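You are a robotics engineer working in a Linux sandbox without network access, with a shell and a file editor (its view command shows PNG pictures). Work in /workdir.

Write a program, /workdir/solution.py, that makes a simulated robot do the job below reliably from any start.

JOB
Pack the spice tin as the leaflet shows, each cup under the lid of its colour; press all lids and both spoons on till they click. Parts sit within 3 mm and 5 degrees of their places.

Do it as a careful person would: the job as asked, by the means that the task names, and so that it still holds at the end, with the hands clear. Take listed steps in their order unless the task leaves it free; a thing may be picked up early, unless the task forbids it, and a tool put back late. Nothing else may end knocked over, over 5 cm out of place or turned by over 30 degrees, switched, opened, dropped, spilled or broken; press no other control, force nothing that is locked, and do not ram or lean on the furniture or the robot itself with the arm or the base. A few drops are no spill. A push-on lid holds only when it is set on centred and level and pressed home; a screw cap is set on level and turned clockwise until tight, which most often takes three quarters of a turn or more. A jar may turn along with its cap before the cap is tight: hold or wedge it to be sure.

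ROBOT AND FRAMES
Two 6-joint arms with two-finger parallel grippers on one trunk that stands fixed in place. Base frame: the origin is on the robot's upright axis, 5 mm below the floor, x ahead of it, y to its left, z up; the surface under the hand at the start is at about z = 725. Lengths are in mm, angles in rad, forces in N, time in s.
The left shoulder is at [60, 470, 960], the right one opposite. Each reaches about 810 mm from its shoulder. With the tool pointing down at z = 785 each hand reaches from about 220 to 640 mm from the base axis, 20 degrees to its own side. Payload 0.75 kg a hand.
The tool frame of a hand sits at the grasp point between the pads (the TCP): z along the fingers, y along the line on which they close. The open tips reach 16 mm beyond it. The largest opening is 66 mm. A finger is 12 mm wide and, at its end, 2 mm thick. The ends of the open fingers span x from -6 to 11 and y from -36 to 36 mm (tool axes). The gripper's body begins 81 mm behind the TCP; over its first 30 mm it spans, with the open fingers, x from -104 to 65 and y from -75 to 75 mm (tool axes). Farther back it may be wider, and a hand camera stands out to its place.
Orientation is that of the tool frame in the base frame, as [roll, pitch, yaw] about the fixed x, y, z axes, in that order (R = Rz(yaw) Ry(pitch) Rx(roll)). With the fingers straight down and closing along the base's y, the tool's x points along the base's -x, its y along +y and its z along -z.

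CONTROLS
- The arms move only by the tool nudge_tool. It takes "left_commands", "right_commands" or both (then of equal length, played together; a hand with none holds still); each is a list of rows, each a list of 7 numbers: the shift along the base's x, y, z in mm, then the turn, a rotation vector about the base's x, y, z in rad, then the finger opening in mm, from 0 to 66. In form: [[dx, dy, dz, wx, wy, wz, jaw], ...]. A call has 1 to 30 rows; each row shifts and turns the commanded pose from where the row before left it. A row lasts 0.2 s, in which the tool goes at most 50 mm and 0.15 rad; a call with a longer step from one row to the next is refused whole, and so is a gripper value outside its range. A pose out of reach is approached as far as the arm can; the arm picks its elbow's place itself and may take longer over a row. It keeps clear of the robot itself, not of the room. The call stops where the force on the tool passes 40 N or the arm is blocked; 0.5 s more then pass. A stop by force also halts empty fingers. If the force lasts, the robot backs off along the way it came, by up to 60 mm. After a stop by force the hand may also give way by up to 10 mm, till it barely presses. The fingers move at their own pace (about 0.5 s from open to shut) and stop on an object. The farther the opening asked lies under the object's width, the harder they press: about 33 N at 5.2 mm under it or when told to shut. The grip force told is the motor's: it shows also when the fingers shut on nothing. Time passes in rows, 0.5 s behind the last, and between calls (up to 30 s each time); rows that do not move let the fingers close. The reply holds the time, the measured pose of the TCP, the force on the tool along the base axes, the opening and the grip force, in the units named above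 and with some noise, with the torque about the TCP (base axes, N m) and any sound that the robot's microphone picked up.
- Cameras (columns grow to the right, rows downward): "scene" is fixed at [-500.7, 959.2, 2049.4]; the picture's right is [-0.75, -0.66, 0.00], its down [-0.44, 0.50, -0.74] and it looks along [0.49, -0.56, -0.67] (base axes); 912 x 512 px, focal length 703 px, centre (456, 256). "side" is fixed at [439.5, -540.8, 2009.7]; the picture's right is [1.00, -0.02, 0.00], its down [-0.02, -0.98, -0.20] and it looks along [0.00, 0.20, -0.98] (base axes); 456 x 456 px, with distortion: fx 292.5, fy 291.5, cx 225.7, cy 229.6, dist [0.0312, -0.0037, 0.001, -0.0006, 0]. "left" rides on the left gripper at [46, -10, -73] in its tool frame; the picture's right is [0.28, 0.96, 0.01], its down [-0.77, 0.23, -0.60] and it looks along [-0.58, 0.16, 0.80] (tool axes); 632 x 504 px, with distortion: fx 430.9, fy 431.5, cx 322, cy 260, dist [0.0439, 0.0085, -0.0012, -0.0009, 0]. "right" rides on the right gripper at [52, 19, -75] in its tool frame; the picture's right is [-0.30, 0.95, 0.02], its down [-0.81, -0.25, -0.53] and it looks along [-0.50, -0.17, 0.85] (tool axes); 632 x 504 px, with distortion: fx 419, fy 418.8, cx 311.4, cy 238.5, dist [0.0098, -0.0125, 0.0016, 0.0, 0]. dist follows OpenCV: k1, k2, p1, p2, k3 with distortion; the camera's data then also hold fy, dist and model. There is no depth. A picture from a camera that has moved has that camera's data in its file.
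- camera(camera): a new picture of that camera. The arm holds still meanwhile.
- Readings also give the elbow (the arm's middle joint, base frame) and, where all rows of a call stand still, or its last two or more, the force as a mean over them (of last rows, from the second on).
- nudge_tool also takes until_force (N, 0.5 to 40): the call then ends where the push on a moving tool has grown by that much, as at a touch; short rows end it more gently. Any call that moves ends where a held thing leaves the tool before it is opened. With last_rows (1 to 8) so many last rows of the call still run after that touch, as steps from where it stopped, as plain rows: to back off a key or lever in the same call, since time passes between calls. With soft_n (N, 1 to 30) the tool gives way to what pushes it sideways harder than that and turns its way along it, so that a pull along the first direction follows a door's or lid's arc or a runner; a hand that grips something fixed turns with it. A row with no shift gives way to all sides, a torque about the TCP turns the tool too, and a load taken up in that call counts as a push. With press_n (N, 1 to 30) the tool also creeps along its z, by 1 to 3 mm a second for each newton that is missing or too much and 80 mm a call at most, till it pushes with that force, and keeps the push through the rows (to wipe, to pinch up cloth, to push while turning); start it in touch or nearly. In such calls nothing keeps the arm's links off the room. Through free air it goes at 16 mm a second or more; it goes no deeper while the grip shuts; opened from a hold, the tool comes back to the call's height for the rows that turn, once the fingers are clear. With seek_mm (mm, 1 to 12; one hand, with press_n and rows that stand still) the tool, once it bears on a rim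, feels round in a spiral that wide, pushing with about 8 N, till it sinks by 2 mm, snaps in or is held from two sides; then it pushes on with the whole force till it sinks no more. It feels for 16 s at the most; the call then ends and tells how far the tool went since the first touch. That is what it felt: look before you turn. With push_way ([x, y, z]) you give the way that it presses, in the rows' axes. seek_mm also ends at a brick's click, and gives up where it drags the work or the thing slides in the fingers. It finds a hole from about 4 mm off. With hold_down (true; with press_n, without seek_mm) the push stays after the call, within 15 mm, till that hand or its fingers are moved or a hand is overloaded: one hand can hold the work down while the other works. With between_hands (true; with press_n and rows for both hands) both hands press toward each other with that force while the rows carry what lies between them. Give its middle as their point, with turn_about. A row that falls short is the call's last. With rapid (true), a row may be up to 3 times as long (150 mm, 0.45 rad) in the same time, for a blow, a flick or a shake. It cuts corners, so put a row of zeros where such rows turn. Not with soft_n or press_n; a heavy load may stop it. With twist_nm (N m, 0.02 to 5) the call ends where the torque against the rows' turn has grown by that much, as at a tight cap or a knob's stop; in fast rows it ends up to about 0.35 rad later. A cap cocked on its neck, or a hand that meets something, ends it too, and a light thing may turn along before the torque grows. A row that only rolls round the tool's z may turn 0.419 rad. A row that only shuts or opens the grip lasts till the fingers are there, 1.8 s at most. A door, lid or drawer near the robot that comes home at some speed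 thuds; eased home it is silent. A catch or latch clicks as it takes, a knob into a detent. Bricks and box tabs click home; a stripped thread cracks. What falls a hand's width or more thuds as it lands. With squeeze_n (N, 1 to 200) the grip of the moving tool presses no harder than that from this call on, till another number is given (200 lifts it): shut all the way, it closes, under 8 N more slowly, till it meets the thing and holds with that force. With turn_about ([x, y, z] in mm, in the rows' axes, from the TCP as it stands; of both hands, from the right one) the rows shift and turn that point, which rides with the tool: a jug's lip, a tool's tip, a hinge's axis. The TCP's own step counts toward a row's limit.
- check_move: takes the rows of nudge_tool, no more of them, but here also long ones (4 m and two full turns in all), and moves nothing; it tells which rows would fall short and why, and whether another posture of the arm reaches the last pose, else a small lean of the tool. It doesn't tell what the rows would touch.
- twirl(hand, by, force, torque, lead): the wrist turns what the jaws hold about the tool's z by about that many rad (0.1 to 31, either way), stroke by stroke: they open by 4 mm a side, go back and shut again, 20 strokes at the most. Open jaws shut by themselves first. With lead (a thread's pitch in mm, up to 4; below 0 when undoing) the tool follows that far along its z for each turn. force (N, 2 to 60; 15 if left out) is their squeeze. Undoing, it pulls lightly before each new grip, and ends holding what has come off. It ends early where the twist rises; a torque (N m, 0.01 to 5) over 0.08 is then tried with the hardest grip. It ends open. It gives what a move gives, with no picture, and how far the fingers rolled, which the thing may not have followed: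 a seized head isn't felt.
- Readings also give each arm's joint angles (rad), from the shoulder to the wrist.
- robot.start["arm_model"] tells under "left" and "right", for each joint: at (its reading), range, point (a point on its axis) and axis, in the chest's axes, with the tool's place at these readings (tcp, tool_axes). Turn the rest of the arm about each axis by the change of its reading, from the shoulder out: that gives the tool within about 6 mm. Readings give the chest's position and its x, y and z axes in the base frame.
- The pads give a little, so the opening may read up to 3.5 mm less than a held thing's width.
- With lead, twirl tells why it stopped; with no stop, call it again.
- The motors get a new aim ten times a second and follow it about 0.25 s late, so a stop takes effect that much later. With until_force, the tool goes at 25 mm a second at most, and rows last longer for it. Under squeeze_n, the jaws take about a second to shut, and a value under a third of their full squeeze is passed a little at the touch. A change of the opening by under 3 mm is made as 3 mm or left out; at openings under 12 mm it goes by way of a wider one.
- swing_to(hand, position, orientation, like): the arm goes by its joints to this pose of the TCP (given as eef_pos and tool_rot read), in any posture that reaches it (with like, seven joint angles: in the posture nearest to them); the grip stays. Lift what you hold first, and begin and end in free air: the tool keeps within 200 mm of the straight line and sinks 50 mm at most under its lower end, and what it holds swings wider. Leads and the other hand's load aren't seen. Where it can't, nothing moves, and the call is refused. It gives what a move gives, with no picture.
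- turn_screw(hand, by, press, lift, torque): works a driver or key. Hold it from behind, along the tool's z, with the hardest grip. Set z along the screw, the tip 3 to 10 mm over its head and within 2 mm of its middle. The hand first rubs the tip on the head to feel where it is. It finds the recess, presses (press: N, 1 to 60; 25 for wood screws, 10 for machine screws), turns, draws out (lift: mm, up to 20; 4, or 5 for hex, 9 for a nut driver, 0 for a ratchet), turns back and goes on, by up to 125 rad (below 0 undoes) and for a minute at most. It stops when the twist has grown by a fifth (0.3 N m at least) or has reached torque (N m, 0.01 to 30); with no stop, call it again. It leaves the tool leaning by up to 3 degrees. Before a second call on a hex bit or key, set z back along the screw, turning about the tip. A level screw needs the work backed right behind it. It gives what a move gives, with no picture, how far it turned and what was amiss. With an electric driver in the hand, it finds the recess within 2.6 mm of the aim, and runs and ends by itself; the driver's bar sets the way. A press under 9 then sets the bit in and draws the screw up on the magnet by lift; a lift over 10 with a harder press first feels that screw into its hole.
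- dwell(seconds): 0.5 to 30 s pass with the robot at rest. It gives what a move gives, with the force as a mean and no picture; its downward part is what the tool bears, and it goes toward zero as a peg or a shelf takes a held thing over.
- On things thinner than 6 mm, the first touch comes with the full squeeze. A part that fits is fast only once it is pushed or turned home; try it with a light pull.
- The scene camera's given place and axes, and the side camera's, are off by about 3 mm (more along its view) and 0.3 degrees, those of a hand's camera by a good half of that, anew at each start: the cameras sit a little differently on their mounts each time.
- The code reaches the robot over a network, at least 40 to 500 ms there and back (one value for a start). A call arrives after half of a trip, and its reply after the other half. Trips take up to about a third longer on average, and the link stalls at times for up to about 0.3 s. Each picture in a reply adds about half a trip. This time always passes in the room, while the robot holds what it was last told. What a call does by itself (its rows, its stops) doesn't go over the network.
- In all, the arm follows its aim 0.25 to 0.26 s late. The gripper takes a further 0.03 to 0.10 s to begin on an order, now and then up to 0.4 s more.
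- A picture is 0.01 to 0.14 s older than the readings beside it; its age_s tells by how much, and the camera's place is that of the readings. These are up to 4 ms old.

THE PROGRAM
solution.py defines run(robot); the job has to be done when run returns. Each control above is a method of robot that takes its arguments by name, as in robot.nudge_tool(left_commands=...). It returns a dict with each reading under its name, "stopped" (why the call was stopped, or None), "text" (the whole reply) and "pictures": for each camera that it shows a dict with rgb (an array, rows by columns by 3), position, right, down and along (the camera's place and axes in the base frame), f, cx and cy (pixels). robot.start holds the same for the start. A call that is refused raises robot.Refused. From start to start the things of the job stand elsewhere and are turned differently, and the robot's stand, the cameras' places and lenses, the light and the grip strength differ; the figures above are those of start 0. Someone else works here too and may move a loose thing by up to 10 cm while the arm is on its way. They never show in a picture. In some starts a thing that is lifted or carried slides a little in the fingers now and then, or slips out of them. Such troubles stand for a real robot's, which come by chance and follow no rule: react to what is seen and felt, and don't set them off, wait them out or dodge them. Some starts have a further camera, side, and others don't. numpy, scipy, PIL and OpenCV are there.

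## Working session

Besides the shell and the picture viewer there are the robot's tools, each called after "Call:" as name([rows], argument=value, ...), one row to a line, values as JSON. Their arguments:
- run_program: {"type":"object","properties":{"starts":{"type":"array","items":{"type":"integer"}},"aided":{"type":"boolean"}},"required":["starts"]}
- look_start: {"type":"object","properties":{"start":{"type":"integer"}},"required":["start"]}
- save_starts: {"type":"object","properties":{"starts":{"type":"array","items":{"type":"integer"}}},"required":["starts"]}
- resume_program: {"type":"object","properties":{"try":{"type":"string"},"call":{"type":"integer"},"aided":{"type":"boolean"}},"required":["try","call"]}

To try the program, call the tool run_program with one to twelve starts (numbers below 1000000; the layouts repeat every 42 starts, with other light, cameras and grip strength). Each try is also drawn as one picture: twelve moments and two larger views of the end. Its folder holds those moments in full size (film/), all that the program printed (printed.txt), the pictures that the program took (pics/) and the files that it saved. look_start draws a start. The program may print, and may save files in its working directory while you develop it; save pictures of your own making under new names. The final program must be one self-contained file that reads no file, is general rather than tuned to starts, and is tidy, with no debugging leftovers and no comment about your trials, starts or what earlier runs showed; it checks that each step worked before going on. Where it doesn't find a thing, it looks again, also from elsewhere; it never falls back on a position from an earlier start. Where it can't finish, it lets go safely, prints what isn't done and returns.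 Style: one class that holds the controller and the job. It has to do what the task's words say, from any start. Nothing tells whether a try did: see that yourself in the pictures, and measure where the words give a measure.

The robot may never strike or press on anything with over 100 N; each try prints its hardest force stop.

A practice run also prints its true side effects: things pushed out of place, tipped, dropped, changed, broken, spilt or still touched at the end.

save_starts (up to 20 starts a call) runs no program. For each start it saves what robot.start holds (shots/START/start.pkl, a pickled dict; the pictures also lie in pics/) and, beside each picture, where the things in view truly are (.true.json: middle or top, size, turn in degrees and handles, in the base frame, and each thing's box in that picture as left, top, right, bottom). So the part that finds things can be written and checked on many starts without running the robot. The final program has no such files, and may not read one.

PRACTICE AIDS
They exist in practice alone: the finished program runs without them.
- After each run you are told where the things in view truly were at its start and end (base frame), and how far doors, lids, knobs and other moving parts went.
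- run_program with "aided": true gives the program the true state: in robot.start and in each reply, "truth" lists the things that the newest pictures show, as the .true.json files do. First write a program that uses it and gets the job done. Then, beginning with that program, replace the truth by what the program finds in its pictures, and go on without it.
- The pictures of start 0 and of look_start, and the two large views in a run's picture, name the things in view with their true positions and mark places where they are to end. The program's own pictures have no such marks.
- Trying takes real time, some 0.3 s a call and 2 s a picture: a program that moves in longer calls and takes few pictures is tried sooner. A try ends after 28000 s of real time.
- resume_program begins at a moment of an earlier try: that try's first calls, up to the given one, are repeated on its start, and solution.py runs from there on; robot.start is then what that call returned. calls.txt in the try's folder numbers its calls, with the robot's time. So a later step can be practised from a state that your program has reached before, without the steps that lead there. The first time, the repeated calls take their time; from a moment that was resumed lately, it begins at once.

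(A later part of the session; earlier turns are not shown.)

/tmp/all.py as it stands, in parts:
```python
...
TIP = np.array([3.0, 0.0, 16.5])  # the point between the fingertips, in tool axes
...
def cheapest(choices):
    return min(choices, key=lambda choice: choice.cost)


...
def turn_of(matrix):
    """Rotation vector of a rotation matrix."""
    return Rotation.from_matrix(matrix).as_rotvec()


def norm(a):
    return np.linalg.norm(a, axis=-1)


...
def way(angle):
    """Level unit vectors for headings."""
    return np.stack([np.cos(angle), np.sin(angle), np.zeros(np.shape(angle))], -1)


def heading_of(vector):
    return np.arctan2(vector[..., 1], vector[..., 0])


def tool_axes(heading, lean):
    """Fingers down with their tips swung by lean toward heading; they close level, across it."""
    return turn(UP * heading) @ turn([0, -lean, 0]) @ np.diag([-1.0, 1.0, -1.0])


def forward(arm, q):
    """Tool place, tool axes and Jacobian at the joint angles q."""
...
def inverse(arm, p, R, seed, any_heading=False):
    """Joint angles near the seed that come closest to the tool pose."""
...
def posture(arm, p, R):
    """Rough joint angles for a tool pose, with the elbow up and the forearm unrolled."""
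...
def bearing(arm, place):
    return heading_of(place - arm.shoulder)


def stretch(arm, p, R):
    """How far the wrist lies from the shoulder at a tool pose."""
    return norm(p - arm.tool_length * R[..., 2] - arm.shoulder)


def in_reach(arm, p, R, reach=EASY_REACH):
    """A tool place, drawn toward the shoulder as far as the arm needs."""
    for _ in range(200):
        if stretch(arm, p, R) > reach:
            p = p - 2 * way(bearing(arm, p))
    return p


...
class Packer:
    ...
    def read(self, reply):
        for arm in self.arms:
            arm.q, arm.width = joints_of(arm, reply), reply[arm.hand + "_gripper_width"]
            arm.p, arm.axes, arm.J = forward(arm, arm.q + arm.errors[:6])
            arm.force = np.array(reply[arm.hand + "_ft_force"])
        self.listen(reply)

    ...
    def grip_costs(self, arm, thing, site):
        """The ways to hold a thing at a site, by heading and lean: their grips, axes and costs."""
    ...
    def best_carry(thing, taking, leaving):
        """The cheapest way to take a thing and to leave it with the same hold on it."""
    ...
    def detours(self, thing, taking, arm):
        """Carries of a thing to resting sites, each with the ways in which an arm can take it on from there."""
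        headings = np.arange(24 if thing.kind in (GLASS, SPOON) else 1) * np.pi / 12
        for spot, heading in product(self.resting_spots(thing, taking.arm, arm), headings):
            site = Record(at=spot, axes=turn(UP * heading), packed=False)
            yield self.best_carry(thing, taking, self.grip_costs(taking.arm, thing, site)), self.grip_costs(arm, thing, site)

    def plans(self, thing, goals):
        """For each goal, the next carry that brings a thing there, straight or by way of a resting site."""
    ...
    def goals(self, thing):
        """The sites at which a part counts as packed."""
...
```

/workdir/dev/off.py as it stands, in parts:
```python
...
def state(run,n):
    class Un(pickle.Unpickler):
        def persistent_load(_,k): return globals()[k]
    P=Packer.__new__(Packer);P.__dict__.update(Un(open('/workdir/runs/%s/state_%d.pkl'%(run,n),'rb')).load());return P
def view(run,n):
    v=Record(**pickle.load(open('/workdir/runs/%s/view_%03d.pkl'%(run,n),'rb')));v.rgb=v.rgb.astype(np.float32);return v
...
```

View /workdir/v/a.png

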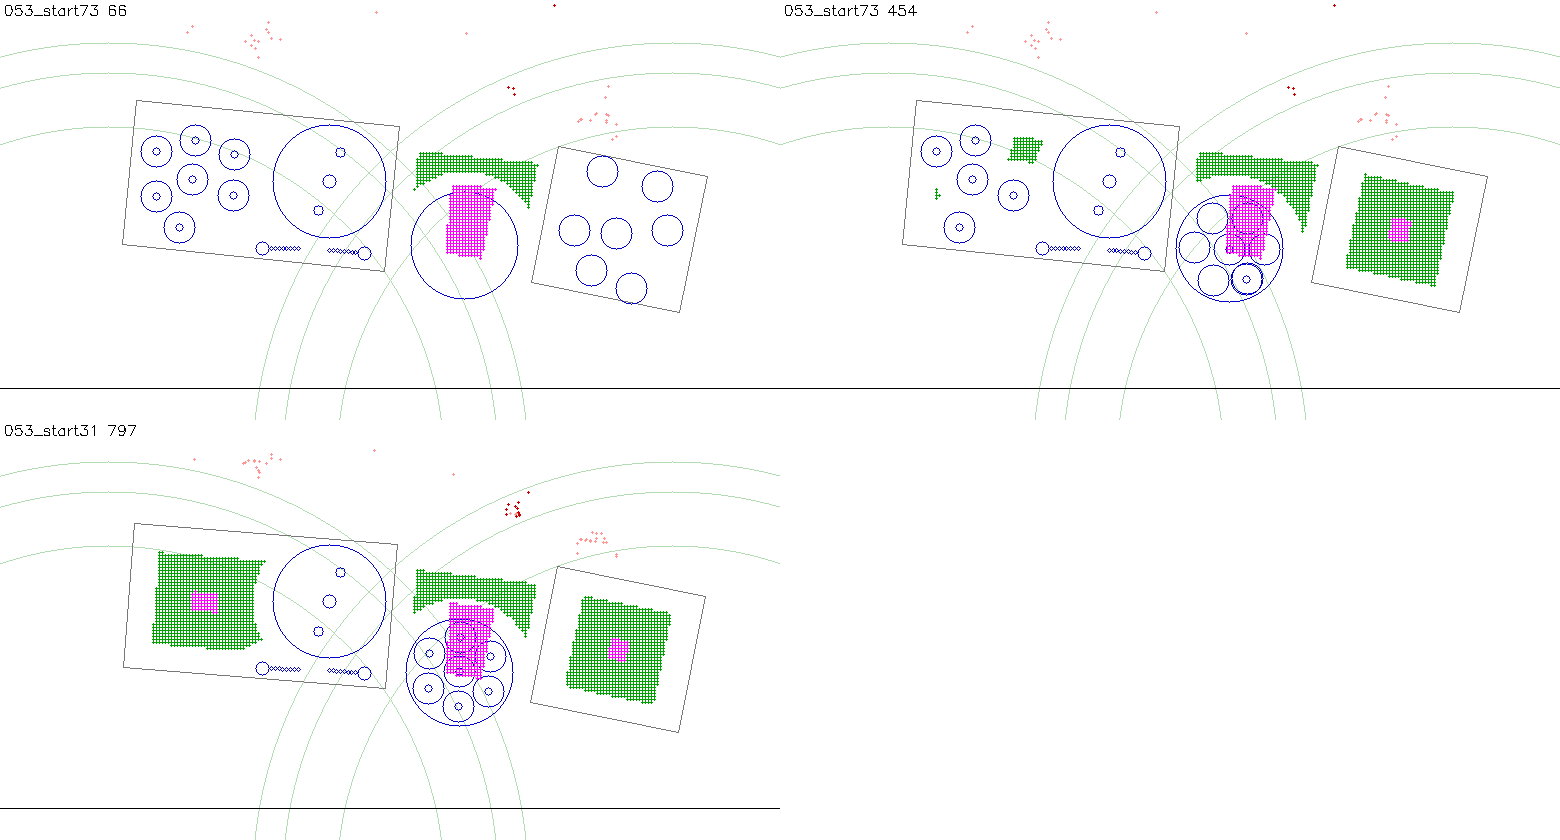

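```bash
cd /workdir; cat v/tr.sh; bash v/tr.sh 053_start73 454 490 170; echo; bash v/tr.sh 053_start73 530 548 420
```

```text
#!/bin/bash
awk -v a=$2 -v b=$3 '{n=($1=="!")?$2:$1} n>=a && n<=b' /workdir/runs/$1/trace.txt | sed 's/ spare.*//; s/  */ /g' | cut -c1-${4:-130}
454 740.1 l goal [ 362.9 -125.1 824.9] miss [ 0.1 0. -0. ] [-2.3 0. 1.2] F [-2. 5.2 -8.2] w 28.1
 454 DONE yellow lid l5/54 3.0
 454 TRANSFER black lid
455 745.8 l goal [410.3 309.1 795. ] miss [-0.1 1.3 1.7] [-5.1 -1.9 4.9] F [ 3.2 -4.6 4.4] w 66.0
458 748.6 l goal [448.5 347.5 766.4] miss [-1. 1.3 0.6] [-0.8 4.5 2.7] F [-10.3 6.3 7.3] w 26.0
459 750.0 l goal [448.6 347.5 761.4] miss [-0.8 -0.2 -0.8] [ 0.9 -0.5 3.7] F [-9.7 6.9 8.3] w 26.0
462 753.8 l goal [448.6 347.4 747.2] miss [ 0.2 -1. 0.6] [-1.3 -3.1 -3.7] F [-8.1 4.3 8.5] w 26.0
 462 GUIDE [ 0.2 -1.1 0.6] to [0] calls 4
464 757.4 l goal [449.1 346.7 827.6] miss [ 0.1 0. -3.1] [-1.3 3.7 8.7] F [ 7.1 -4.6 -10.4] w 12.0
 465 HOLD black lid w 12.0 [ 0.1 0.2 -2.1] [ 0.6 7.8 -0.3]
466 764.8 l goal [441.7 -92. 827.6] miss [-1. 2. 1.6] [ 6. 3. 33.5] F [-15.7 21.5 3.2] w 12.0
 467 HOLD black lid w 12.0 [-0.1 -0. 0.2] [ 1.2 -1.6 -0.6]
 467 SEE [415. -99.7 717.7] head 210.1 ti wh bl re gr [2.2 0.9 0.4 0.3 0.1 2.4 3.4]
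468 766.9 l goal [ 411.2 -148.4 817.7] miss [-0.8 2.9 -5.1] [ 7.2 6.8 38.7] F [-12.9 26.6 4.9] w 12.0
469 768.9 l goal [ 411.2 -149.4 795.9] miss [4. 1.9 1.4] [-4.1 4.5 45.4] F [-14.1 25.2 7. ] w 12.2
 469 GUIDE [ 4.1 2. 18. ] to [16.6] calls 1
470 772.9 l goal [ 411.2 -151.8 792.9] miss [4.8 2.3 1. ] [-4.4 8.4 47.4] F [-14.2 27.4 6.3] w 12.2
471 776.9 l goal [ 411.2 -151.8 790.4] miss [ 4.8 2. -0.1] [-5.9 5.9 45.5] F [-10.5 19.9 4.6] w 12.2
472 780.6 l goal [ 411.2 -151.8 787.9] miss [5.5 2.1 1.6] [-7.5 4.2 47.5] F [ 1. -0.6 3.7] w 12.2
473 784.6 l goal [ 411.2 -151.8 785.9] miss [5.1 1.7 0.7] [-13.9 5. 49. ] F [ 5.8 -10. 3.6] w 12.2
 473 GUIDE [5.2 1.5 2.8] to [2] calls 4
474 787.4 l goal [ 416.3 -150.2 796.6] miss [3.9 1.6 2.2] [-7.9 -0.7 43.2] F [-10.3 17.3 5.1] w 12.2
475 790.8 l goal [ 411.2 -151.8 792.9] miss [4.4 1.1 1.6] [-8.9 4. 44.9] F [ 4.3 -7.8 3.2] w 12.2
476 794.8 l goal [ 411.2 -151.8 790.4] miss [ 4.1 3.9 -3.1] [ 4.7 8.3 44.3] F [-4.4 7.1 4.6] w 12.2
477 798.5 l goal [ 411.2 -151.8 785.9] miss [5.4 2.6 0.6] [-4.6 2.4 48.3] F [-10.9 21.1 6. ] w 12.2
 477 GUIDE [5.6 2.7 2.6] to [2] calls 3
478 801.5 l goal [ 416.6 -149.2 796.4] miss [4.5 1. 4.1] [-9.3 -4.5 45.1] F [-2.5 5.4 5. ] w 12.2
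479 804.5 l goal [ 411.2 -151.8 792.9] miss [ 2.4 2.6 -2.8] [ 4.4 8.3 39.8] F [-11.1 20. 4.8] w 12.2
480 808.1 l goal [ 411.2 -151.8 787.9] miss [4.9 2.5 1.9] [-6.9 5.1 48.2] F [-1.4 1.1 4.2] w 12.2
481 812.3 l goal [ 411.2 -151.8 785.9] miss [4.8 2.6 1.1] [-6.3 4. 49. ] F [-10. 18.2 4.9] w 12.2
 481 GUIDE [5. 2.6 3.2] to [2] calls 3
482 815.2 l goal [ 416. -149.3 797. ] miss [2.9 2.4 0.9] [ 1.3 4.9 42.8] F [-11.3 16.6 6.2] w 12.2
483 818.5 l goal [ 411.2 -151.8 792.9] miss [3.2 1.3 0.6] [-2.6 3.8 46.8] F [-8.9 14.1 6.4] w 12.2
484 822.9 l goal [ 411.2 -151.8 790.4] miss [ 4.5 2. -0.4] [-11.7 2.7 44.8] F [ 1.9 -2.9 4.4] w 12.2
485 826.9 l goal [ 411.2 -151.8 787.9] miss [ 4. 3.2 -1.4] [-1.5 11.7 49.8] F [-12. 21. 4.6] w 12.2
 485 GUIDE [4. 3.4 2.6] to [2] calls 3
486 829.7 l goal [ 415.3 -148.6 796.5] miss [3.5 2. 0.2] [-5.3 2.8 43.4] F [-10.9 17.6 6.1] w 12.2
 486 TROUBLE put the black lid could not be lined up
487 831.5 l goal [ 418.8 -146.6 825.4] miss [3. 1.1 4.8] [-8.9 -0.7 28.2] F [ 16. -29. -8.7] w 12.2
 488 HOLD black lid w 12.2 [ 0.2 0. -0.4] [-0. 2. 0.]
489 833.3 l goal [442.2 -93.2 825.9] miss [2. 1.2 1. ] [-1.4 -3.4 43.9] F [ 16.5 -24.9 -7.9] w 12.2
 490 HOLD black lid w 12.2 [ 0.1 -0.1 0.3] [ 2.1 7.9 -1.2]
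 490 SEE [415.1 -99.9 717.7] head 210.1 ti wh bl re gr [2.2 0.9 0.4 0.4 0.1 2.4 3.4]

530 973.6 l goal [ 412.7 -151.9 789.5] miss [5. 1.8 1.4] [-9.6 3.6 47.7] F [-3.4 7.8 5.1] w 12.0
531 978.0 l goal [ 412.7 -151.9 787. ] miss [4.9 1.7 0.7] [-8.6 4.6 45.7] F [-4.6 6.2 5.1] w 12.0
532 982.1 l goal [ 412.7 -151.9 785. ] miss [5.2 2.5 0.8] [-11.4 3.9 47.9] F [ 7. -11. 2.9] w 12.0
 532 GUIDE [5.4 2.4 2.8] to [2] calls 4
533 985.1 l goal [ 418. -149.4 795.8] miss [3.6 3.2 0.1] [ 2.4 5.3 47.7] F [-8.1 16.1 6.3] w 12.0
 533 TROUBLE put the black lid could not be lined up
534 987.0 l goal [ 421.5 -146.2 824.6] miss [2.7 1.1 1.8] [-6.6 -2. 26.8] F [ 16.3 -27.5 -9.2] w 12.0
 ! 535 {'left hand out of reach, approached as far as the arm can': "row 9 (row 9: the arm can't take that pose from this posture; short by 24.0 mm and 0.0 rad)"}
536 991.3 l goal [449.8 348.5 825.1] miss [ -11.8 -284.7 4.5] [ -3. -56. -1577.9] F [ 6. -9.4 -9. ] w 12.0
 536 TROUBLE put a pose was out of the left arm's reach
537 996.7 l goal [438. 63.8 824.8] miss [-2. 0.6 -2.5] [12.2 6.7 0. ] F [-4.2 7.7 7.1] w 12.0
 ! 538 {'left hand out of reach, approached as far as the arm can': "row 4 (row 4: the arm can't take that pose from this posture; short by 5.0 mm and 0.105 rad)"}
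539 999.6 l goal [452. 341.8 825.1] miss [ -11.1 -210.4 -3.3] [ 16.6 -23.8 -1549.1] F [-3.8 3.2 4.9] w 12.0
 539 TROUBLE put a pose was out of the left arm's reach
540 1001.2 l goal [441. 131.4 825. ] miss [-0.1 -0.3 0.5] [-0.7 -3.1 2.5] F [ 2.3 -0.5 -9.8] w 12.0
541 1007.5 l goal [457. 361.8 825.1] miss [-0.5 -3.3 -2.4] [-13.5 -0.1 -3.8] F [ 4.2 -3.1 -8.5] w 12.0
 542 HOLD black lid w 12.0 [ 0.4 0.3 -1.3] [-8.5 28.7 5.3]
 ! 543 {'left hand out of reach, approached as far as the arm can': 'row 7 (row 7: joint 4 at its end (1 is at the shoulder); short by 23.0 mm and 0.14 rad)'}
544 1010.4 l goal [456.9 361.5 816.2] miss [ -44.4 -135.7 -14.1] [-573.8 282.7 -467.6] F [-4.2 1.7 3.4] w 12.0
 544 TROUBLE put a pose was out of the left arm's reach
546 1014.0 l goal [412.5 225.9 821.8] miss [ 45.2 -34.6 35.5] [-191.9 -284.6 -42.4] F [ 4.2 -1.8 -7.5] w 12.0
 546 TROUBLE put the left arm fell short
547 1015.5 l goal [457.7 191.2 854.5] miss [ 11.9 -15.3 19.8] [-98.3 -92.3 -16.9] F [-0.5 -0.5 6.1] w 12.0
 547 GUIDE [ 13.5 -17.3 137.4] to [0] calls 1
```

```bash
cd /workdir; cat > /tmp/c.py <<'E'
exec(open('/workdir/dev/off.py').read())
P=state('053_start73',454);a=P.left
print(a.span,a.tool_length,a.straight,a.shoulder,a.limits,a.errors[:6])
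for f in sorted(glob.glob('/workdir/runs/053_start73/view_*.pkl')):
    n=int(f[-7:-4])
    if 395<n<560:
        v=view('053_start73',n);print(n,v.hand,v.q,posture(a,v.p,v.axes),'%.0f'%stretch(a,v.p,v.axes))
for lean in (.3,.42,.48,.54,.6,.66,.72):
    o=[]
    for far in (545,560,570,580):
        R=tool_axes(-1,lean);p=in_reach(a,np.r_[(a.shoulder+800*way(-1))[:2],P.table+60],R,far)
        o.append('%d: d %.0f pitch %.2f'%(far,norm((p+R@TIP-a.shoulder)[:2]),inverse(a,p,R,posture(a,p,R))[4]))
    print(lean,*o,sep=' | ')
E
python /tmp/c.py; bash v/tr.sh 053_start73 400 423 150
```

```text
605.8563505333206 199.72022932091798 0.19580380450425916 [ 60.  470.  959.9] [[-3.03 -1.8   0.45 -3.03 -1.81 -3.03]
 [ 3.03  1.2   3.09  3.03  2.18  3.03]] [-0.    0.   -0.01  0.01  0.01 -0.03]
400 left [ 0.41  0.44  1.89 -0.77  0.75  1.78] [0.41 0.44 1.88 0.   0.61 1.2 ] 403
402 left [ 1.    0.82  1.16  0.04  0.62 -0.05] [ 0.99  0.82  1.16  0.    0.63 -0.05] 537
424 left [ 1.11  0.95  0.92 -0.04  0.73  0.11] [1.11 0.95 0.91 0.   0.74 0.06] 567
426 left [ 0.99  0.82  1.17  0.03  0.61 -0.05] [ 0.99  0.82  1.16  0.    0.62 -0.05] 536
457 left [ 0.78  0.49  2.07 -1.02  0.88  2.38] [0.78 0.48 2.06 0.   0.59 1.57] 361
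465 left [ 0.63  0.43  2.03 -1.02  0.86  2.21] [0.63 0.42 2.03 0.   0.58 1.42] 369
467 left [ 0.97  0.9   1.09  0.06  0.44 -0.07] [ 0.96  0.9   1.08  0.    0.45 -0.05] 547
488 left [ 1.06  1.02  0.88 -0.13  0.44  0.19] [1.05 1.02 0.87 0.   0.45 0.08] 571
490 left [ 0.97  0.91  1.07  0.04  0.43 -0.05] [ 0.96  0.91  1.07  0.    0.44 -0.04] 549
509 left [ 1.06  1.03  0.87 -0.16  0.44  0.23] [1.06 1.03 0.86 0.   0.45 0.09] 573
511 left [ 0.97  0.91  1.07  0.03  0.43 -0.04] [ 0.97  0.91  1.06  0.    0.44 -0.03] 550
542 left [ 0.59  0.42  2.05  2.08 -0.83 -0.94] [0.59 0.41 2.04 0.   0.51 1.37] 365
552 right [ 0.44 -0.2   1.7   0.02  1.62 -0.06] [1.25 0.87 0.48 0.   1.8  1.7 ] 915
555 right [ 0.44 -0.2   1.7   0.02  1.62 -0.06] [1.25 0.87 0.48 0.   1.8  1.7 ] 915
558 left [ 0.74  0.04  1.67  3.06 -1.07 -2.06] [0.74 0.03 1.67 0.   1.07 0.99] 450
0.3 | 545: d 604 pitch 0.82 | 560: d 620 pitch 0.89 | 570: d 630 pitch 0.93 | 580: d 640 pitch 0.99
0.42 | 545: d 630 pitch 0.69 | 560: d 644 pitch 0.75 | 570: d 654 pitch 0.80 | 580: d 664 pitch 0.85
0.48 | 545: d 641 pitch 0.62 | 560: d 657 pitch 0.69 | 570: d 667 pitch 0.73 | 580: d 677 pitch 0.79
0.54 | 545: d 652 pitch 0.55 | 560: d 668 pitch 0.61 | 570: d 678 pitch 0.66 | 580: d 688 pitch 0.71
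0.6 | 545: d 663 pitch 0.48 | 560: d 679 pitch 0.54 | 570: d 689 pitch 0.59 | 580: d 699 pitch 0.64
0.66 | 545: d 674 pitch 0.41 | 560: d 688 pitch 0.46 | 570: d 698 pitch 0.51 | 580: d 708 pitch 0.56
0.72 | 545: d 683 pitch 0.33 | 560: d 699 pitch 0.40 | 570: d 709 pitch 0.44 | 580: d 719 pitch 0.50
 400 HOLD yellow lid w 12.0 [-1. -0. 0.6] [ -3.7 -63.8 1.3]
401 670.2 l goal [405. -67.5 827.1] miss [-1.7 0.9 0.3] [3.4 6. 1.5] F [-13.2 22. 1.5] w 12.0
 402 HOLD yellow lid w 12.0 [-0. -0. 0.1] [ 0.6 -1.2 -0.2]
 402 SEE [415.3 -99.9 718. ] head 210.7 ti ti ye bl gr or br [1.6 1.9 1. 1. 0.7 2.7 3. ]
403 672.3 l goal [ 367.9 -124.7 819.2] miss [-1.3 0.7 -1.8] [ 5.8 -1.7 -2.5] F [-12.9 29.4 2.1] w 12.0
404 673.9 l goal [ 367. -125.4 797.6] miss [ 0.6 -0.8 0.7] [-6.1 -0.8 1.2] F [-11.5 21.6 3.9] w 12.2
 404 GUIDE [ 0.6 -1. 17.4] to [16.6] calls 1
405 675.2 l goal [ 365. -126.5 794.6] miss [ 1.3 -1.1 2.7] [-3.7 -4.2 0.3] F [ 3.5 -7.1 4.9] w 12.2
406 676.6 l goal [ 364.8 -126.4 792.1] miss [ 1.1 -1.4 1.7] [-0.2 0.2 -0.4] F [ 4.1 -6.9 5.8] w 12.2
407 678.0 l goal [ 364.8 -126.4 789.6] miss [ 1.2 -0.7 1.2] [-2.8 -2. 1.4] F [ 11.6 -22.4 -1.7] w 12.2
408 679.1 l goal [ 364.8 -126.4 787.5] miss [ 0. -0.9 1.5] [-2.6 -1.8 0.3] F [ 10.5 -18.9 -3.2] w 12.2
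 408 GUIDE [ 0.1 -0.9 3.5] to [2] calls 4
409 681.1 l goal [ 364.8 -127.2 799. ] miss [-1.2 2.9 -5.7] [ 8.9 7.2 -1.5] F [-14.1 27.8 3.2] w 12.2
410 682.3 l goal [ 365.2 -126.8 792.1] miss [-0.9 0.8 -0.8] [-0.3 -0.2 -0. ] F [-14.4 28.3 3.6] w 12.2
411 683.5 l goal [ 365.2 -126.8 789.6] miss [-0.7 0.7 -0.6] [1.8 0.9 0.2] F [-15. 27.9 3.8] w 12.2
412 685.0 l goal [ 365. -126.5 787.6] miss [ 0.7 -2.2 4.1] [-1.5 2.3 -1.4] F [ 10.1 -20.6 -6.8] w 12.2
 412 GUIDE [ 0.7 -2.2 6.1] to [2] calls 3
413 687.0 l goal [ 365.8 -128.7 801.6] miss [ 0.3 -0.4 -0.4] [-2.1 -5.5 -0.6] F [ 1.7 -2.8 4.9] w 12.2
414 688.6 l goal [ 364.9 -126.5 794.6] miss [ 0.6 -0.6 0.5] [ 1.6 -2.6 -0.9] F [ 16.5 -31.1 -7. ] w 12.2
415 689.8 l goal [ 364.8 -126.5 792.1] miss [-0. 0.1 -0.2] [-4.3 -0.1 -0.1] F [-0.2 0.9 2.4] w 12.2
416 690.9 l goal [ 364.8 -126.4 789.5] miss [ 0.3 -0.4 0.6] [-2.7 -2.5 -0.7] F [ 2.8 -6.6 3.9] w 12.2
417 692.3 l goal [ 365. -126.5 787.6] miss [-0.7 1.2 -1.1] [ 0.2 -1.6 2. ] F [-12.1 21.2 3.7] w 12.2
 417 GUIDE [-0.6 1.2 0.9] to [2] calls 4
418 694.3 l goal [ 364.4 -125.4 796.5] miss [ 0.5 -2.5 2.8] [-4. -1.5 -0.1] F [ 3.1 -7.5 4.5] w 12.2
419 695.6 l goal [ 365. -126.4 794.6] miss [ 0.3 0.3 -0. ] [1.1 0.3 0.5] F [ 3.9 -7.4 5.4] w 12.2
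421 698.0 l goal [ 365. -126.4 789.6] miss [-1.1 1.5 -3.1] [ 9.2 2.6 -0.8] F [-12. 27. 4.1] w 12.2
 421 GUIDE [-1.2 1.7 0.9] to [2] calls 3
422 699.9 l goal [ 363.9 -125. 796.5] miss [ 0.1 -1.7 2.7] [-5.7 -0.4 0.2] F [ 3.6 -6. 4. ] w 12.2
 422 TROUBLE put the yellow lid could not be lined up
423 701.7 l goal [ 364. -126.7 827.2] miss [-1.1 2. -2.4] [6.3 5.5 0.4] F [-0.9 0.7 -8.7] w 12.2
```

```bash
cd /workdir; grep -E "^(464|466|468|469|470|471|472|487|489) " runs/053_start73/trace.txt | sed 's/  */ /g'; grep -E "^ *(466|470)\b" runs/053_start73/calls.txt | cut -c1-700; ls runs/053_start73 | grep -v -E "^(view|fit|state)"; grep -c . runs/053_start73/calls.txt; cat > /tmp/c.py <<'E'
exec(open('/workdir/dev/off.py').read())
P=state('053_start73',454);a=P.left
t=P.lids[2];c=cheapest(P.plans(t,P.goals(t)));print(c.cost,c.site.at,heading_of(c.leave[:,2]),bearing(a,c.site.at))
v=view('053_start73',467);q=v.q+a.errors[:6]
for place in ([441.7,-92,827.6],[411.2,-151.8,790]):
  place=np.array(place)
  for seed in (q,posture(a,place,c.leave)):
    g=inverse(a,place,c.leave,seed);p,R,_=forward(a,g);print(g,p-place,turn_of(R@c.leave.T)*1e3,stretch(a,p,R))
E
python /tmp/c.py
```

```text
464 757.4 l goal [449.1 346.7 827.6] miss [ 0.1 0. -3.1] [-1.3 3.7 8.7] F [ 7.1 -4.6 -10.4] w 12.0 spare [ 0.4 -9.6 4.5 -5.6 -1.5 -3.9]
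466 764.8 l goal [441.7 -92. 827.6] miss [-1. 2. 1.6] [ 6. 3. 33.5] F [-15.7 21.5 3.2] w 12.0 spare [ -7.6 9. -11.2 64.4 -1.7 -88.7]
468 766.9 l goal [ 411.2 -148.4 817.7] miss [-0.8 2.9 -5.1] [ 7.2 6.8 38.7] F [-12.9 26.6 4.9] w 12.0 spare [ -8.9 4.9 -18.4 84.3 -0. -109.3]
469 768.9 l goal [ 411.2 -149.4 795.9] miss [4. 1.9 1.4] [-4.1 4.5 45.4] F [-14.1 25.2 7. ] w 12.2 spare [ -8.5 5. -11.7 91. -4.7 -118.3]
470 772.9 l goal [ 411.2 -151.8 792.9] miss [4.8 2.3 1. ] [-4.4 8.4 47.4] F [-14.2 27.4 6.3] w 12.2 spare [ -7.8 3.6 -6.3 81.3 -10.2 -110.8]
471 776.9 l goal [ 411.2 -151.8 790.4] miss [ 4.8 2. -0.1] [-5.9 5.9 45.5] F [-10.5 19.9 4.6] w 12.2 spare [ -7.9 0.7 -3.6 80.4 -8.4 -108. ]
472 780.6 l goal [ 411.2 -151.8 787.9] miss [5.5 2.1 1.6] [-7.5 4.2 47.5] F [ 1. -0.6 3.7] w 12.2 spare [ -7.6 2.2 -2.4 82.7 -8.9 -111.5]
487 831.5 l goal [ 418.8 -146.6 825.4] miss [3. 1.1 4.8] [-8.9 -0.7 28.2] F [ 16. -29. -8.7] w 12.2 spare [ -8.3 10.5 -7.3 74.6 -4.8 -102.2]
489 833.3 l goal [442.2 -93.2 825.9] miss [2. 1.2 1. ] [-1.4 -3.4 43.9] F [ 16.5 -24.9 -7.9] w 12.2 spare [ -7.8 8.4 -8.1 79.3 4.3 -107.6]
466 764.8 s nudge_tool
470 772.9 s nudge_tool
calls.txt
film
film.png
pics
printed.txt
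solution.py
trace.txt
581
42.66339451380885 [ 414.79 -157.41  754.6 ] -1.0471975511965976 -1.056135641533912
[ 0.96  0.91  1.07  0.14  0.45 -0.19] [-0. -0.  0.] [ 0.01 -0.01  0.08] 548.3998713107738
[ 0.96  0.91  1.07  0.14  0.45 -0.19] [-0. -0.  0.] [ 0.02 -0.02  0.12] 548.4008562018623
[ 1.06  1.13  0.75 -0.01  0.54  0.02] [-0.01  0.03  0.  ] [-0.05 -0.01 -0.1 ] 582.7385722480288
[ 1.06  1.14  0.75 -0.01  0.54  0.02] [0. 0. 0.] [-0.    0.   -0.01] 582.7759148707383
```

```bash
cd /workdir; grep -E "was moved|has turned|seek.* tin|not where" runs/04[4-9]_*/printed.txt runs/05*/printed.txt | sed 's/runs.//; s/.printed.txt//' | cut -c1-110; python - <<'E'
import glob,re,numpy as np
for f in sorted(glob.glob('/workdir/runs/05[123]*/trace.txt')):
    o=[]
    for l in open(f):
        m=re.match(r'(\d+) \S+ (\w) goal \[(.*?)\] miss \[(.*?)\] \[(.*?)\]',l)
        if m:
            r=np.linalg.norm(np.array(m[5].split(),float))
            if r>22 and int(m[1])>66:o.append('%s%s:%.0f'%(m[1],m[2],r))
    print(f.split('/')[-2],len(o),*o[:12])
E
```

```text
046_start0: T 142 tin is not where it was
046_start0: T 263 brown cup was moved
046_start0:292 br r0/12 1.3; 311 wh l5/18 >;   seek 322 326 tin [-3.   6.2  0. ]
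046_start10:  seek 77 81 tin [ 1.  -3.   0.6]
046_start10: T 236 red cup was moved
046_start10: T 507 tin is not where it was
046_start15:  seek 76 80 tin [10.2 -2.5  0.2]
046_start16:  seek 76 80 tin [ 7.1 -3.9 -0. ]
046_start16:  seek 90 94 tin [ 6.2 -1.3  0.8]
046_start19:  seek 76 80 tin [ 5.5 -0.2  0.7]
046_start19:506 re l9/54 1.8; 551 gr l2/42 1.8; 581 or l1/24 1.7;   seek 592 596 tin [ 6.5 -0.8  1.8]
046_start24:  seek 84 88 tin [ 7.8 -4.5 -0.1]
046_start24:  seek 98 102 tin [ 1.7 -7.2  0.2]
046_start24: T 146 yellow cup was moved
046_start27:  seek 76 80 tin [ 5.2 -5.4 -0.1]
046_start27: T 450 black lid was moved
046_start28:  seek 76 80 tin [ 2.1  5.3 -0.2]
046_start28:404 ye l6/54 2.1; 422 bl l8/6 >;   seek 433 437 tin [-3.7  6.5  0.9]
048_start10:  seek 77 81 tin [-0.2 -2.4  0.6]
049_start21:  seek 76 80 tin [ 7.3 -6.4 -0.4]
049_start21:  seek 90 94 tin [ 3.3 -1.1 -0.7]
049_start21:541 or l7/54 2.6; 559 br l10/6 >; 593 br r3/48 2.5; bl2.2 bl2.2 bl1.9 bl2.0 bl1.9 bl2.1   seek 690
049_start21:bl2.1 bl2.1   seek 725 729 tin [ 0.  -0.7  0.2]
049_start21:bl2.1 bl2.1   seek 760 764 tin [-0.9 -1.  -0.1]
049_start25:  seek 76 80 tin [2.3 2.4 0.6]
049_start27:  seek 76 80 tin [ 7.3 -6.3 -0.3]
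049_start27:  seek 90 94 tin [ 4.  -3.7 -0.5]
049_start27: T 316 brown cup was moved
049_start29:  seek 77 81 tin [ 1.4 -1.3  0.6]
049_start29:100 wh r4/6 >;   seek 111 115 tin [-4.2 -3.4  0.5]
049_start3:  seek 76 80 tin [ 5.4 -0.9  0.2]
049_start3:  seek 90 94 tin [ 5.9 -0.3 -0. ]
049_start3: T 844 first spoon was moved
049_start34:  seek 77 81 tin [8.6 3.8 0.4]
049_start34: T 242 green cup was moved
050_start14: T 205 green cup was moved
050_start18:  seek 76 80 tin [ 8.7 -3.   0.7]
050_start18:  seek 90 94 tin [7.3 0.5 0.2]
050_start18: T 165 tin is not where it was
050_start18: T 529 orange lid was moved
050_start23:  seek 76 80 tin [ 7.8 -4.2  0.1]
050_start23:  seek 90 94 tin [ 5.4 -6.6  0.9]
050_start23:  seek 105 110 tin [0.3 0.3 0.3]
050_start26: T 173 red cup was moved
050_start27:  seek 76 80 tin [ 4.9 -9.   0.4]
050_start27:  seek 90 94 tin [ 3.6 -6.  -0.3]
050_start30:  seek 77 81 tin [ 0.9 -1.7  1. ]
050_start30:100 wh r4/6 >; 130 wh l0/6 ; 149 ye r4/6 >; 184 ye l0/6 0.7; 203 bl r4/6 >; 233 bl l0/6 0.7; 267 r
050_start30:  seek 342 346 tin [-4.8 -3.2  1.2]
050_start35:  seek 76 80 tin [ 4.8 -2.1  0.7]
050_start5:  seek 76 80 tin [3.7 0.4 0.8]
051_start44:T 395 r1/0 yellow lid was moved
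051_start46:  seek 77 82 tin [-11.4  23.3   0.8] tilt 0.00
051_start48:T 792 l2/48 tin is not where it was
051_start51:T 127 r3/48 yellow cup was moved
051_start54:T 114 r0/18 white cup was moved
051_start55:T 113 r0/0 yellow cup was moved
051_start59:T 554 l1/0 brown lid was moved
052_start31:T 164 r0/18 black cup was moved
052_start37:T 720 l9/18 second spoon was moved
052_start38:T 227 r1/36 green cup was moved
052_start38:T 498 l2/24 tin is not where it was
052_start39:T 150 r1/30 black cup was moved
052_start52:T 237 r5/18 red cup was moved
053_start42:T 578 r1/18 tin is not where it was
053_start56:T 460 l6/24 red lid was moved
053_start56:T 759 l8/30 first spoon has turned
053_start61:T 98 r1/24 white cup was moved
053_start67:T 132 r1/30 yellow cup was moved
053_start70:T 98 r0/18 white cup was moved
051_start43 1 76r:22
051_start44 0
051_start46 0
051_start48 0
051_start49 1 135r:128
051_start50 0
051_start51 1 76r:23
051_start54 1 75r:24
051_start55 0
051_start59 0
051_start62 0
051_start64 0
052_start31 0
052_start32 0
052_start33 0
052_start36 0
052_start37 0
052_start38 1 76r:23
052_start39 0
052_start45 0
052_start52 0
052_start53 64 355l:79 356l:54 357l:33 358l:81 359l:30 360l:24 362l:42 363l:67 364l:27 365l:37 367l:35 368l:61
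052_start57 1 76r:27
052_start58 0
053_start31 12 815l:24 822l:22 829l:23 864l:23 878l:22 892r:22 927l:23 937r:30 939r:25 941r:33 962l:23 1009r:42
053_start42 0
053_start53 0
053_start56 0
053_start61 0
053_start66 1 75r:23
053_start67 1 816l:22
053_start68 0
053_start69 0
053_start70 0
053_start73 84 466l:34 468l:40 469l:46 470l:48 471l:46 472l:48 473l:51 474l:44 475l:46 476l:45 477l:49 478l:46
053_start92 0
```

```bash
cd /workdir; cat src/d_vision.py
```

```text
# ---------------------------------------------------------------- outlines
# An outline has one row for each point of an edge: place, tangent, and the depth of the side below it.
# Where that side faces the camera, its lower edge is the one that stands out.

def ring(radius, height, side=0.0, x=0.0):
    angles = np.linspace(0, 2 * np.pi, int(14 * np.sqrt(radius)), endpoint=False)
    return np.c_[radius * way(angles) + [x, 0, height], way(angles + np.pi / 2), np.full(len(angles), side)]


def line(a, b, side=0.0, pitch=2.0):
    a, along = np.array(a, float), np.subtract(b, a)
    count = max(1, int(norm(along) / pitch))
    shares = (np.arange(count)[:, None] + 0.5) / count
    return np.c_[a + shares * along, np.tile(np.r_[along / norm(along), side], (count, 1))]


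def box(x0, x1, y0, y1, height, side=0.0, pitch=2.0):
    corners = [(x0, y0, height), (x1, y0, height), (x1, y1, height), (x0, y1, height)]
    return np.vstack([line(corners[i - 1], corners[i], side, pitch) for i in range(4)])


def edge_profiles(view, outline, thing, reach, tin):
    """Edge strength across a thing's outline, and how its points move with the thing's pose and size."""
    offsets, tangents = thing.size * outline[:, :3] @ thing.axes.T, outline[:, 3:6] @ thing.axes.T
    facing = (np.cross(tangents, thing.axes[:, 2]) * (view.C - thing.at - offsets)).sum(1) > 0
    offsets = offsets - np.outer(facing * outline[:, 6] * thing.size, thing.axes[:, 2])
    points = thing.at + offsets
    across = np.cross(points - view.C, tangents)
    across /= norm(across)[:, None]
    pixels = project(view, points)
    normal = (project(view, points + 0.1 * tangents) - pixels) @ [[0, 1], [-1, 0]]
    normal /= norm(normal)[:, None] + 1e-9
    across *= ((project(view, points + 0.1 * across) - pixels) * normal).sum(1, keepdims=True) / 0.1
    colours, seen = sample(view, pixels[:, None] + np.arange(-2 * reach, 2 * reach + 1)[:, None] / 2 * normal[:, None])
    strength = norm(cv2.filter2D(colours, -1, np.array([[-1, -2, -2, 0, 2, 2, 1]]) / 9)) * seen
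    use = seen[:, 2 * reach]
    if tin is not None:
        depth = tin.at[2] + TIN.height * tin.size - points[:, 2]
        at_rim = points + (depth / (view.C[2] - points[:, 2]))[:, None] * (view.C - points)
        through_mouth, within = (norm((place - tin.at)[..., :2]) < BORE * tin.size - 0.5 for place in (at_rim, thing.at))
        use &= (depth < 4) | (through_mouth == within)
    slope = np.c_[across, np.cross(offsets, across), (across * offsets).sum(1)]
    return strength[use], slope[use]


def fit(views, thing, slack, outline=None, tin=None):
    """Moves a thing onto its edges in the views. slack: how far its place, turn and size may be off.

    Returns the share of its visible outline that lies on edges, and how many outlines' worth was visible.
    """
    outline = thing.kind.outline if outline is None else outline
    slack, state, random = np.array(slack, float), np.zeros(7), np.random.default_rng(0)
    at, axes, size, reach = thing.at, thing.axes, thing.size, 24
    steps = np.arange(-2 * reach, 2 * reach + 1) / 2
    for spread, blur in ((1.0, 2.0), (0.45, 1.2), (0.2, 0.7), (0, 1.5), (0, 1.0), (0, 0.7), (0, 0.6)):
        strength, slope = map(np.vstack, zip(*[edge_profiles(view, outline, thing, reach, tin) for view in views]))
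        if len(slope) < 12:
            return 0.0, 0.0
        each, slope = np.arange(len(slope)), slope * slack
        stands_out = strength / (cv2.blur(strength, (19, 1)) + 2.0)
        if spread:
            tries = np.vstack([np.zeros(7), spread * random.normal(size=(1200, 7))])
            index = np.clip(2 * (tries @ slope.T + reach) + 0.5, 0, 4 * reach).astype(int)
            score = cv2.GaussianBlur(stands_out, (0, 1), 2 * blur)[each, index].mean(1)
            state += tries[np.argmax(score - 0.004 * ((state + tries) ** 2).sum(1))]
        else:
            below, above = np.roll(strength, 1, 1), np.roll(strength, -1, 1)
            peaks = stands_out * (strength > below) * (strength >= above)
            best = np.argmax(peaks * np.exp(-0.5 * (steps / 1.5 / blur) ** 2), 1)
            miss = steps[best] + (0.25 * (above - below) / (np.abs(2 * strength - below - above) + 1e-6))[each, best]
            weight = np.minimum(peaks[each, best], 1.5) ** 2 / (1 + (miss / blur) ** 2) ** 2 / 2
            state += np.linalg.solve(slope.T * weight @ slope + np.eye(7), slope.T @ (weight * miss) - state)
        change = state * slack
        thing.at, thing.axes, thing.size = at + change[:3], turn(change[3:6]) @ axes, size * (1 + change[6])
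    return np.mean((np.abs(miss) < 1) & (peaks[each, best] > 0.9)), len(slope) / len(outline)


def fit_tilted(views, guess, seen_in, tin):
    """The best fit, with free height and tilt, for a guess that was made in one view."""
    ray = (seen_in.C - guess.at) / (seen_in.C - guess.at)[2]
    trials = [guess.but(at=guess.at + rise * ray) for rise in (-8, 0, 8, 16)]
    for trial in trials:
        for share in (1, 0.4):
            slack = share * np.array([2.5, 2.5, 3, 5 / guess.kind.radius, 5 / guess.kind.radius, 0.05, 0])
            trial.support, trial.seen = fit(views, trial, slack, tin=tin)
    return max(trials, key=lambda trial: trial.support)


def from_above(views, middle, half, step, heading=0.0):
    """Each view's colours and weights on a level grid whose columns run toward heading."""
    count = 2 * int(half / step) + 1
    span = step * np.c_[way(heading), way(heading + np.pi / 2)]
    corner, cells = middle - span.sum(1) * (count // 2), np.arange(count, dtype=np.float32)
    for view in views:
        H, flags = view.K @ view.R.T @ np.c_[span, corner - view.C], cv2.WARP_INVERSE_MAP
        seen = cv2.warpPerspective(view.clear, H, (count, count), flags=flags | cv2.INTER_NEAREST)
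        seen = cv2.erode(seen, np.ones((3, 3))) * (H[2, 0] * cells + H[2, 1] * cells[:, None] + H[2, 2] > 0)
        if seen.any():
            u, v, height = np.r_[(view.C - corner) @ span / step, view.C[2] - middle[2]].astype(np.float32)
            apart = (cells * step - u) ** 2 + (cells[:, None] * step - v) ** 2 + height ** 2
            yield (cv2.warpPerspective(view.rgb, H, (count, count), flags=flags | cv2.INTER_LINEAR),
                   seen * (height ** 2 / apart) ** 2 * 300 / height)


def edge_field(views, middle, half, step, heading=0.0):
    """Edges on a level grid, with their doubled angles as two layers; a third tells what is in sight."""
    total = np.zeros((2 * int(half / step) + 1,) * 2 + (3,), np.float32)
    for colours, weight in from_above(views, middle, half, step, heading):
        gx, gy = (cv2.Sobel(colours, -1, *order, scale=1 / 8) for order in ((1, 0), (0, 1)))
        xx, yy, xy = (cv2.transform(a * b, np.ones((1, 3))) for a, b in ((gx, gx), (gy, gy), (gx, gy)))
        share = weight / (xx + yy + 0.5 * cv2.blur(xx + yy, (5, 5)) + 9)
        total += cv2.merge([(xx - yy) * share, 2 * xy * share, weight])
    return total / (total[..., 2:] + 0.02)


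def scan(field, outline, step, headings=(0.0,)):
    """For each cell of a field, how well an outline fits there, and at which heading."""
    best, which, half = np.full(field.shape[:2], -1.0), np.zeros(field.shape[:2]), int(norm(outline[:, :2]).max() / step) + 2
    for heading in headings:
        kernel, angles = np.zeros((2 * half + 1, 2 * half + 1, 3), np.float32), 2 * (heading_of(outline[:, 3:]) + heading)
        column, row, _ = (outline[:, :3] @ turn(UP * heading).T / step + half).round().astype(int).T
        np.add.at(kernel, (row, column), np.c_[-np.cos(angles), -np.sin(angles), np.ones(len(angles))] / len(angles))
        a, b, seen = (cv2.filter2D(field[..., i], -1, kernel[..., i], borderType=cv2.BORDER_CONSTANT) for i in range(3))
        score = (a + b) / np.sqrt(np.maximum(seen, 0.3))
        which[score > best] = heading
        best = np.maximum(best, score)
    return best, which


def detect(views, kind, size, middle, half, count=1):
    """The likeliest places for things of a kind that stand at the height of middle, best first."""
    step, top, found = kind.step, middle + UP * kind.mark[0, 2] * size, []
    score, heading = scan(edge_field(views, top, half + kind.radius, step), kind.mark * size, step, kind.headings)
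    cells = (np.arange(len(score)) - len(score) // 2) * step
    score[np.hypot(cells, cells[:, None]) > half] = -1
    for _ in range(count):
        row, column = np.unravel_index(score.argmax(), score.shape)
        found.append(Record(kind=kind, size=size, at=middle + [cells[column], cells[row], 0],
                            axes=turn(UP * heading[row, column]), score=score[row, column]))
        score[np.hypot(cells - cells[column], cells[:, None] - cells[row]) < 1.35 * kind.radius] = -1
    return [thing for thing in found if thing.score > 0.1]


def fit_tray(views, tray):
    """Sets each side of a tray where its rim shows."""
    half = tray.kind.half * tray.size
    field = edge_field(views, tray.at + UP * tray.kind.height, half.max() + 40, 2.0, heading_of(tray.axes[:, 0]))[..., 0]
    cells, sides = (np.arange(len(field)) - len(field) // 2) * 2.0, []
    for lines, (across, along) in ((field, half), (-field.T, half[::-1])):
        rims = np.convolve(lines[np.abs(cells) < along - 30].mean(0), np.hanning(7) / 3, "same")
        sides.append([cells[np.argmax(rims - ((cells - side * (across - 6)) / 70) ** 2)] for side in (-1, 1)])
    tray.at, tray.half = tray.at + tray.axes[:, :2] @ np.mean(sides, 1), np.ptp(sides, 1) / 2 + 4


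def work_area(views, middle, trays):
    """The sides of the part of the table that reaches from the trays to its front edge."""
    corners = np.array([tray.at + tray.axes[:, :2] @ (tray.half * side) for tray in trays for side in product((-1, 1), repeat=2)])
    field, best, front = edge_field(views, middle, 420, 2.0), 0.3, corners
    for heading in np.pi + np.arange(-0.5, 0.5, 0.005):
        depths = np.minimum(((corners - middle) @ way(heading)).max() + np.arange(6, 100, 1.5), 320)
        spots = depths[:, None, None] * way(heading) + np.arange(-260, 261, 4)[:, None] * way(heading + np.pi / 2)
        columns, rows, _ = (spots / 2 + len(field) // 2).round().astype(int).T
        scores = field[rows, columns, :2].mean(0) @ way(2 * heading)[:2]
        if scores.max() > best:
            best = scores.max()
            front = corners + np.outer(depths[scores.argmax()] - (corners - middle) @ way(heading), way(heading))
    return ConvexHull(np.vstack([corners, front])[:, :2]).equations


def nearest_views(views, thing, count=10):
    """The views that show most of a thing from closest by."""
    spots = thing.at + thing.size * thing.kind.mark[None, ::4, :3] @ thing.axes.T
    return sorted(views, key=lambda view: -sample(view, project(view, spots))[1].mean() ** 2 / norm(view.C - thing.at))[:count]


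def colour_of(views, thing):
    """A thing's colour, from the views that look most steeply at it."""
    spots = thing.at + thing.size * thing.kind.patch[:, :3] @ thing.axes.T
    steep = sorted(views, key=lambda view: (thing.at[2] - view.C[2]) / norm(thing.at - view.C))
    colours = np.vstack([colour[seen] for colour, seen in (sample(view, project(view, spots[None])) for view in steep)])
    return np.median(colours[:3 * len(spots)], 0) if len(colours) else np.zeros(3)


def contrast(seen, colour):
    """How unlike a known colour a seen one is, be it in the shade or in a light that saturates the camera."""
    light = np.linspace(-0.7, 0.7, 29)[:, None]
    red, green, blue = np.log((seen + 25) / (np.minimum(colour * np.exp(light), 255) + 25)).T
    return norm(np.c_[red - green, (green - blue) / 2, (red + green) / 2, 0.3 * light]).min()


def sort_by_colour(things, colours):
    """For each of the given colours, the thing that has it."""
    costs = [[3 * contrast(thing.colour, colour) ** 2 - thing.score for thing in things] for colour in colours]
    return [things[i] for i in linear_sum_assignment(costs)[1]]


def knob_share(views, lid):
    """How much of a lid's knob lies on edges. An open cup shows the same rim, but no knob."""
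    shares, seen = np.transpose([fit([view], lid.but(), [0.5, 0.5, 0.3, 0, 0, 0, 0], KNOB) for view in views])
    return shares @ seen / (seen.sum() + 1e-3)
```

```bash
cd /workdir; cp -r src dev/src_v5; cat > /tmp/c.py <<'E'
exec(open('/workdir/dev/off.py').read())
P=state('053_start73',454);a=P.left
t=P.lids[2];tk=P.grip_costs(a,t,t);end=P.grip_costs(P.right,t,P.goals(t)[0])
for c,on in P.detours(t,tk,P.right):
    d=P.best_carry(t,on,end)
    print(c.site.at,[norm((c.site.at-b.shoulder)[:2]).round() for b in P.arms],c.cost,np.arccos(-c.take[2,2]),d.cost,np.arccos(-d.take[2,2]))
    print(tk.costs.min(0),P.grip_costs(a,t,c.site).costs.min(0),sep='\n')
E
python /tmp/c.py
```

```text
[530.   -45.   717.85] [np.float64(634.0), np.float64(697.0)] 39.47694319248547 0.6600000000000001 4.727697633774072 0.3000000000000001
[ 0.71  0.52  0.36  0.23  0.13  0.06  0.01  0.    0.01  0.06  0.13  0.23  0.47  0.66  0.92  1.15  1.89  4.72  9.71 16.9  26.36 39.28]
[   inf    inf    inf    inf    inf    inf    inf    inf    inf    inf    inf    inf    inf    inf    inf    inf    inf    inf  29.76  42.03 108.93 277.97]
[555.   -45.   717.85] [np.float64(652.0), np.float64(714.0)] 135.19525039822727 0.78 5.158783847750773 0.42000000000000004
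[ 0.71  0.52  0.36  0.23  0.13  0.06  0.01  0.    0.01  0.06  0.13  0.23  0.47  0.66  0.92  1.15  1.89  4.72  9.71 16.9  26.36 39.28]
[   inf    inf    inf    inf    inf    inf    inf    inf    inf    inf    inf    inf    inf    inf    inf    inf    inf    inf    inf    inf 108.84 277.54]
[535.   -65.   717.85] [np.float64(624.0), np.float64(715.0)] 321.73076626911245 0.8400000000000002 3.330004131104838 0.3000000000000001
[ 0.71  0.52  0.36  0.23  0.13  0.06  0.01  0.    0.01  0.06  0.13  0.23  0.47  0.66  0.92  1.15  1.89  4.72  9.71 16.9  26.36 39.28]
[   inf    inf    inf    inf    inf    inf    inf    inf    inf    inf    inf    inf    inf    inf    inf    inf    inf    inf    inf    inf    inf 282.45]
```

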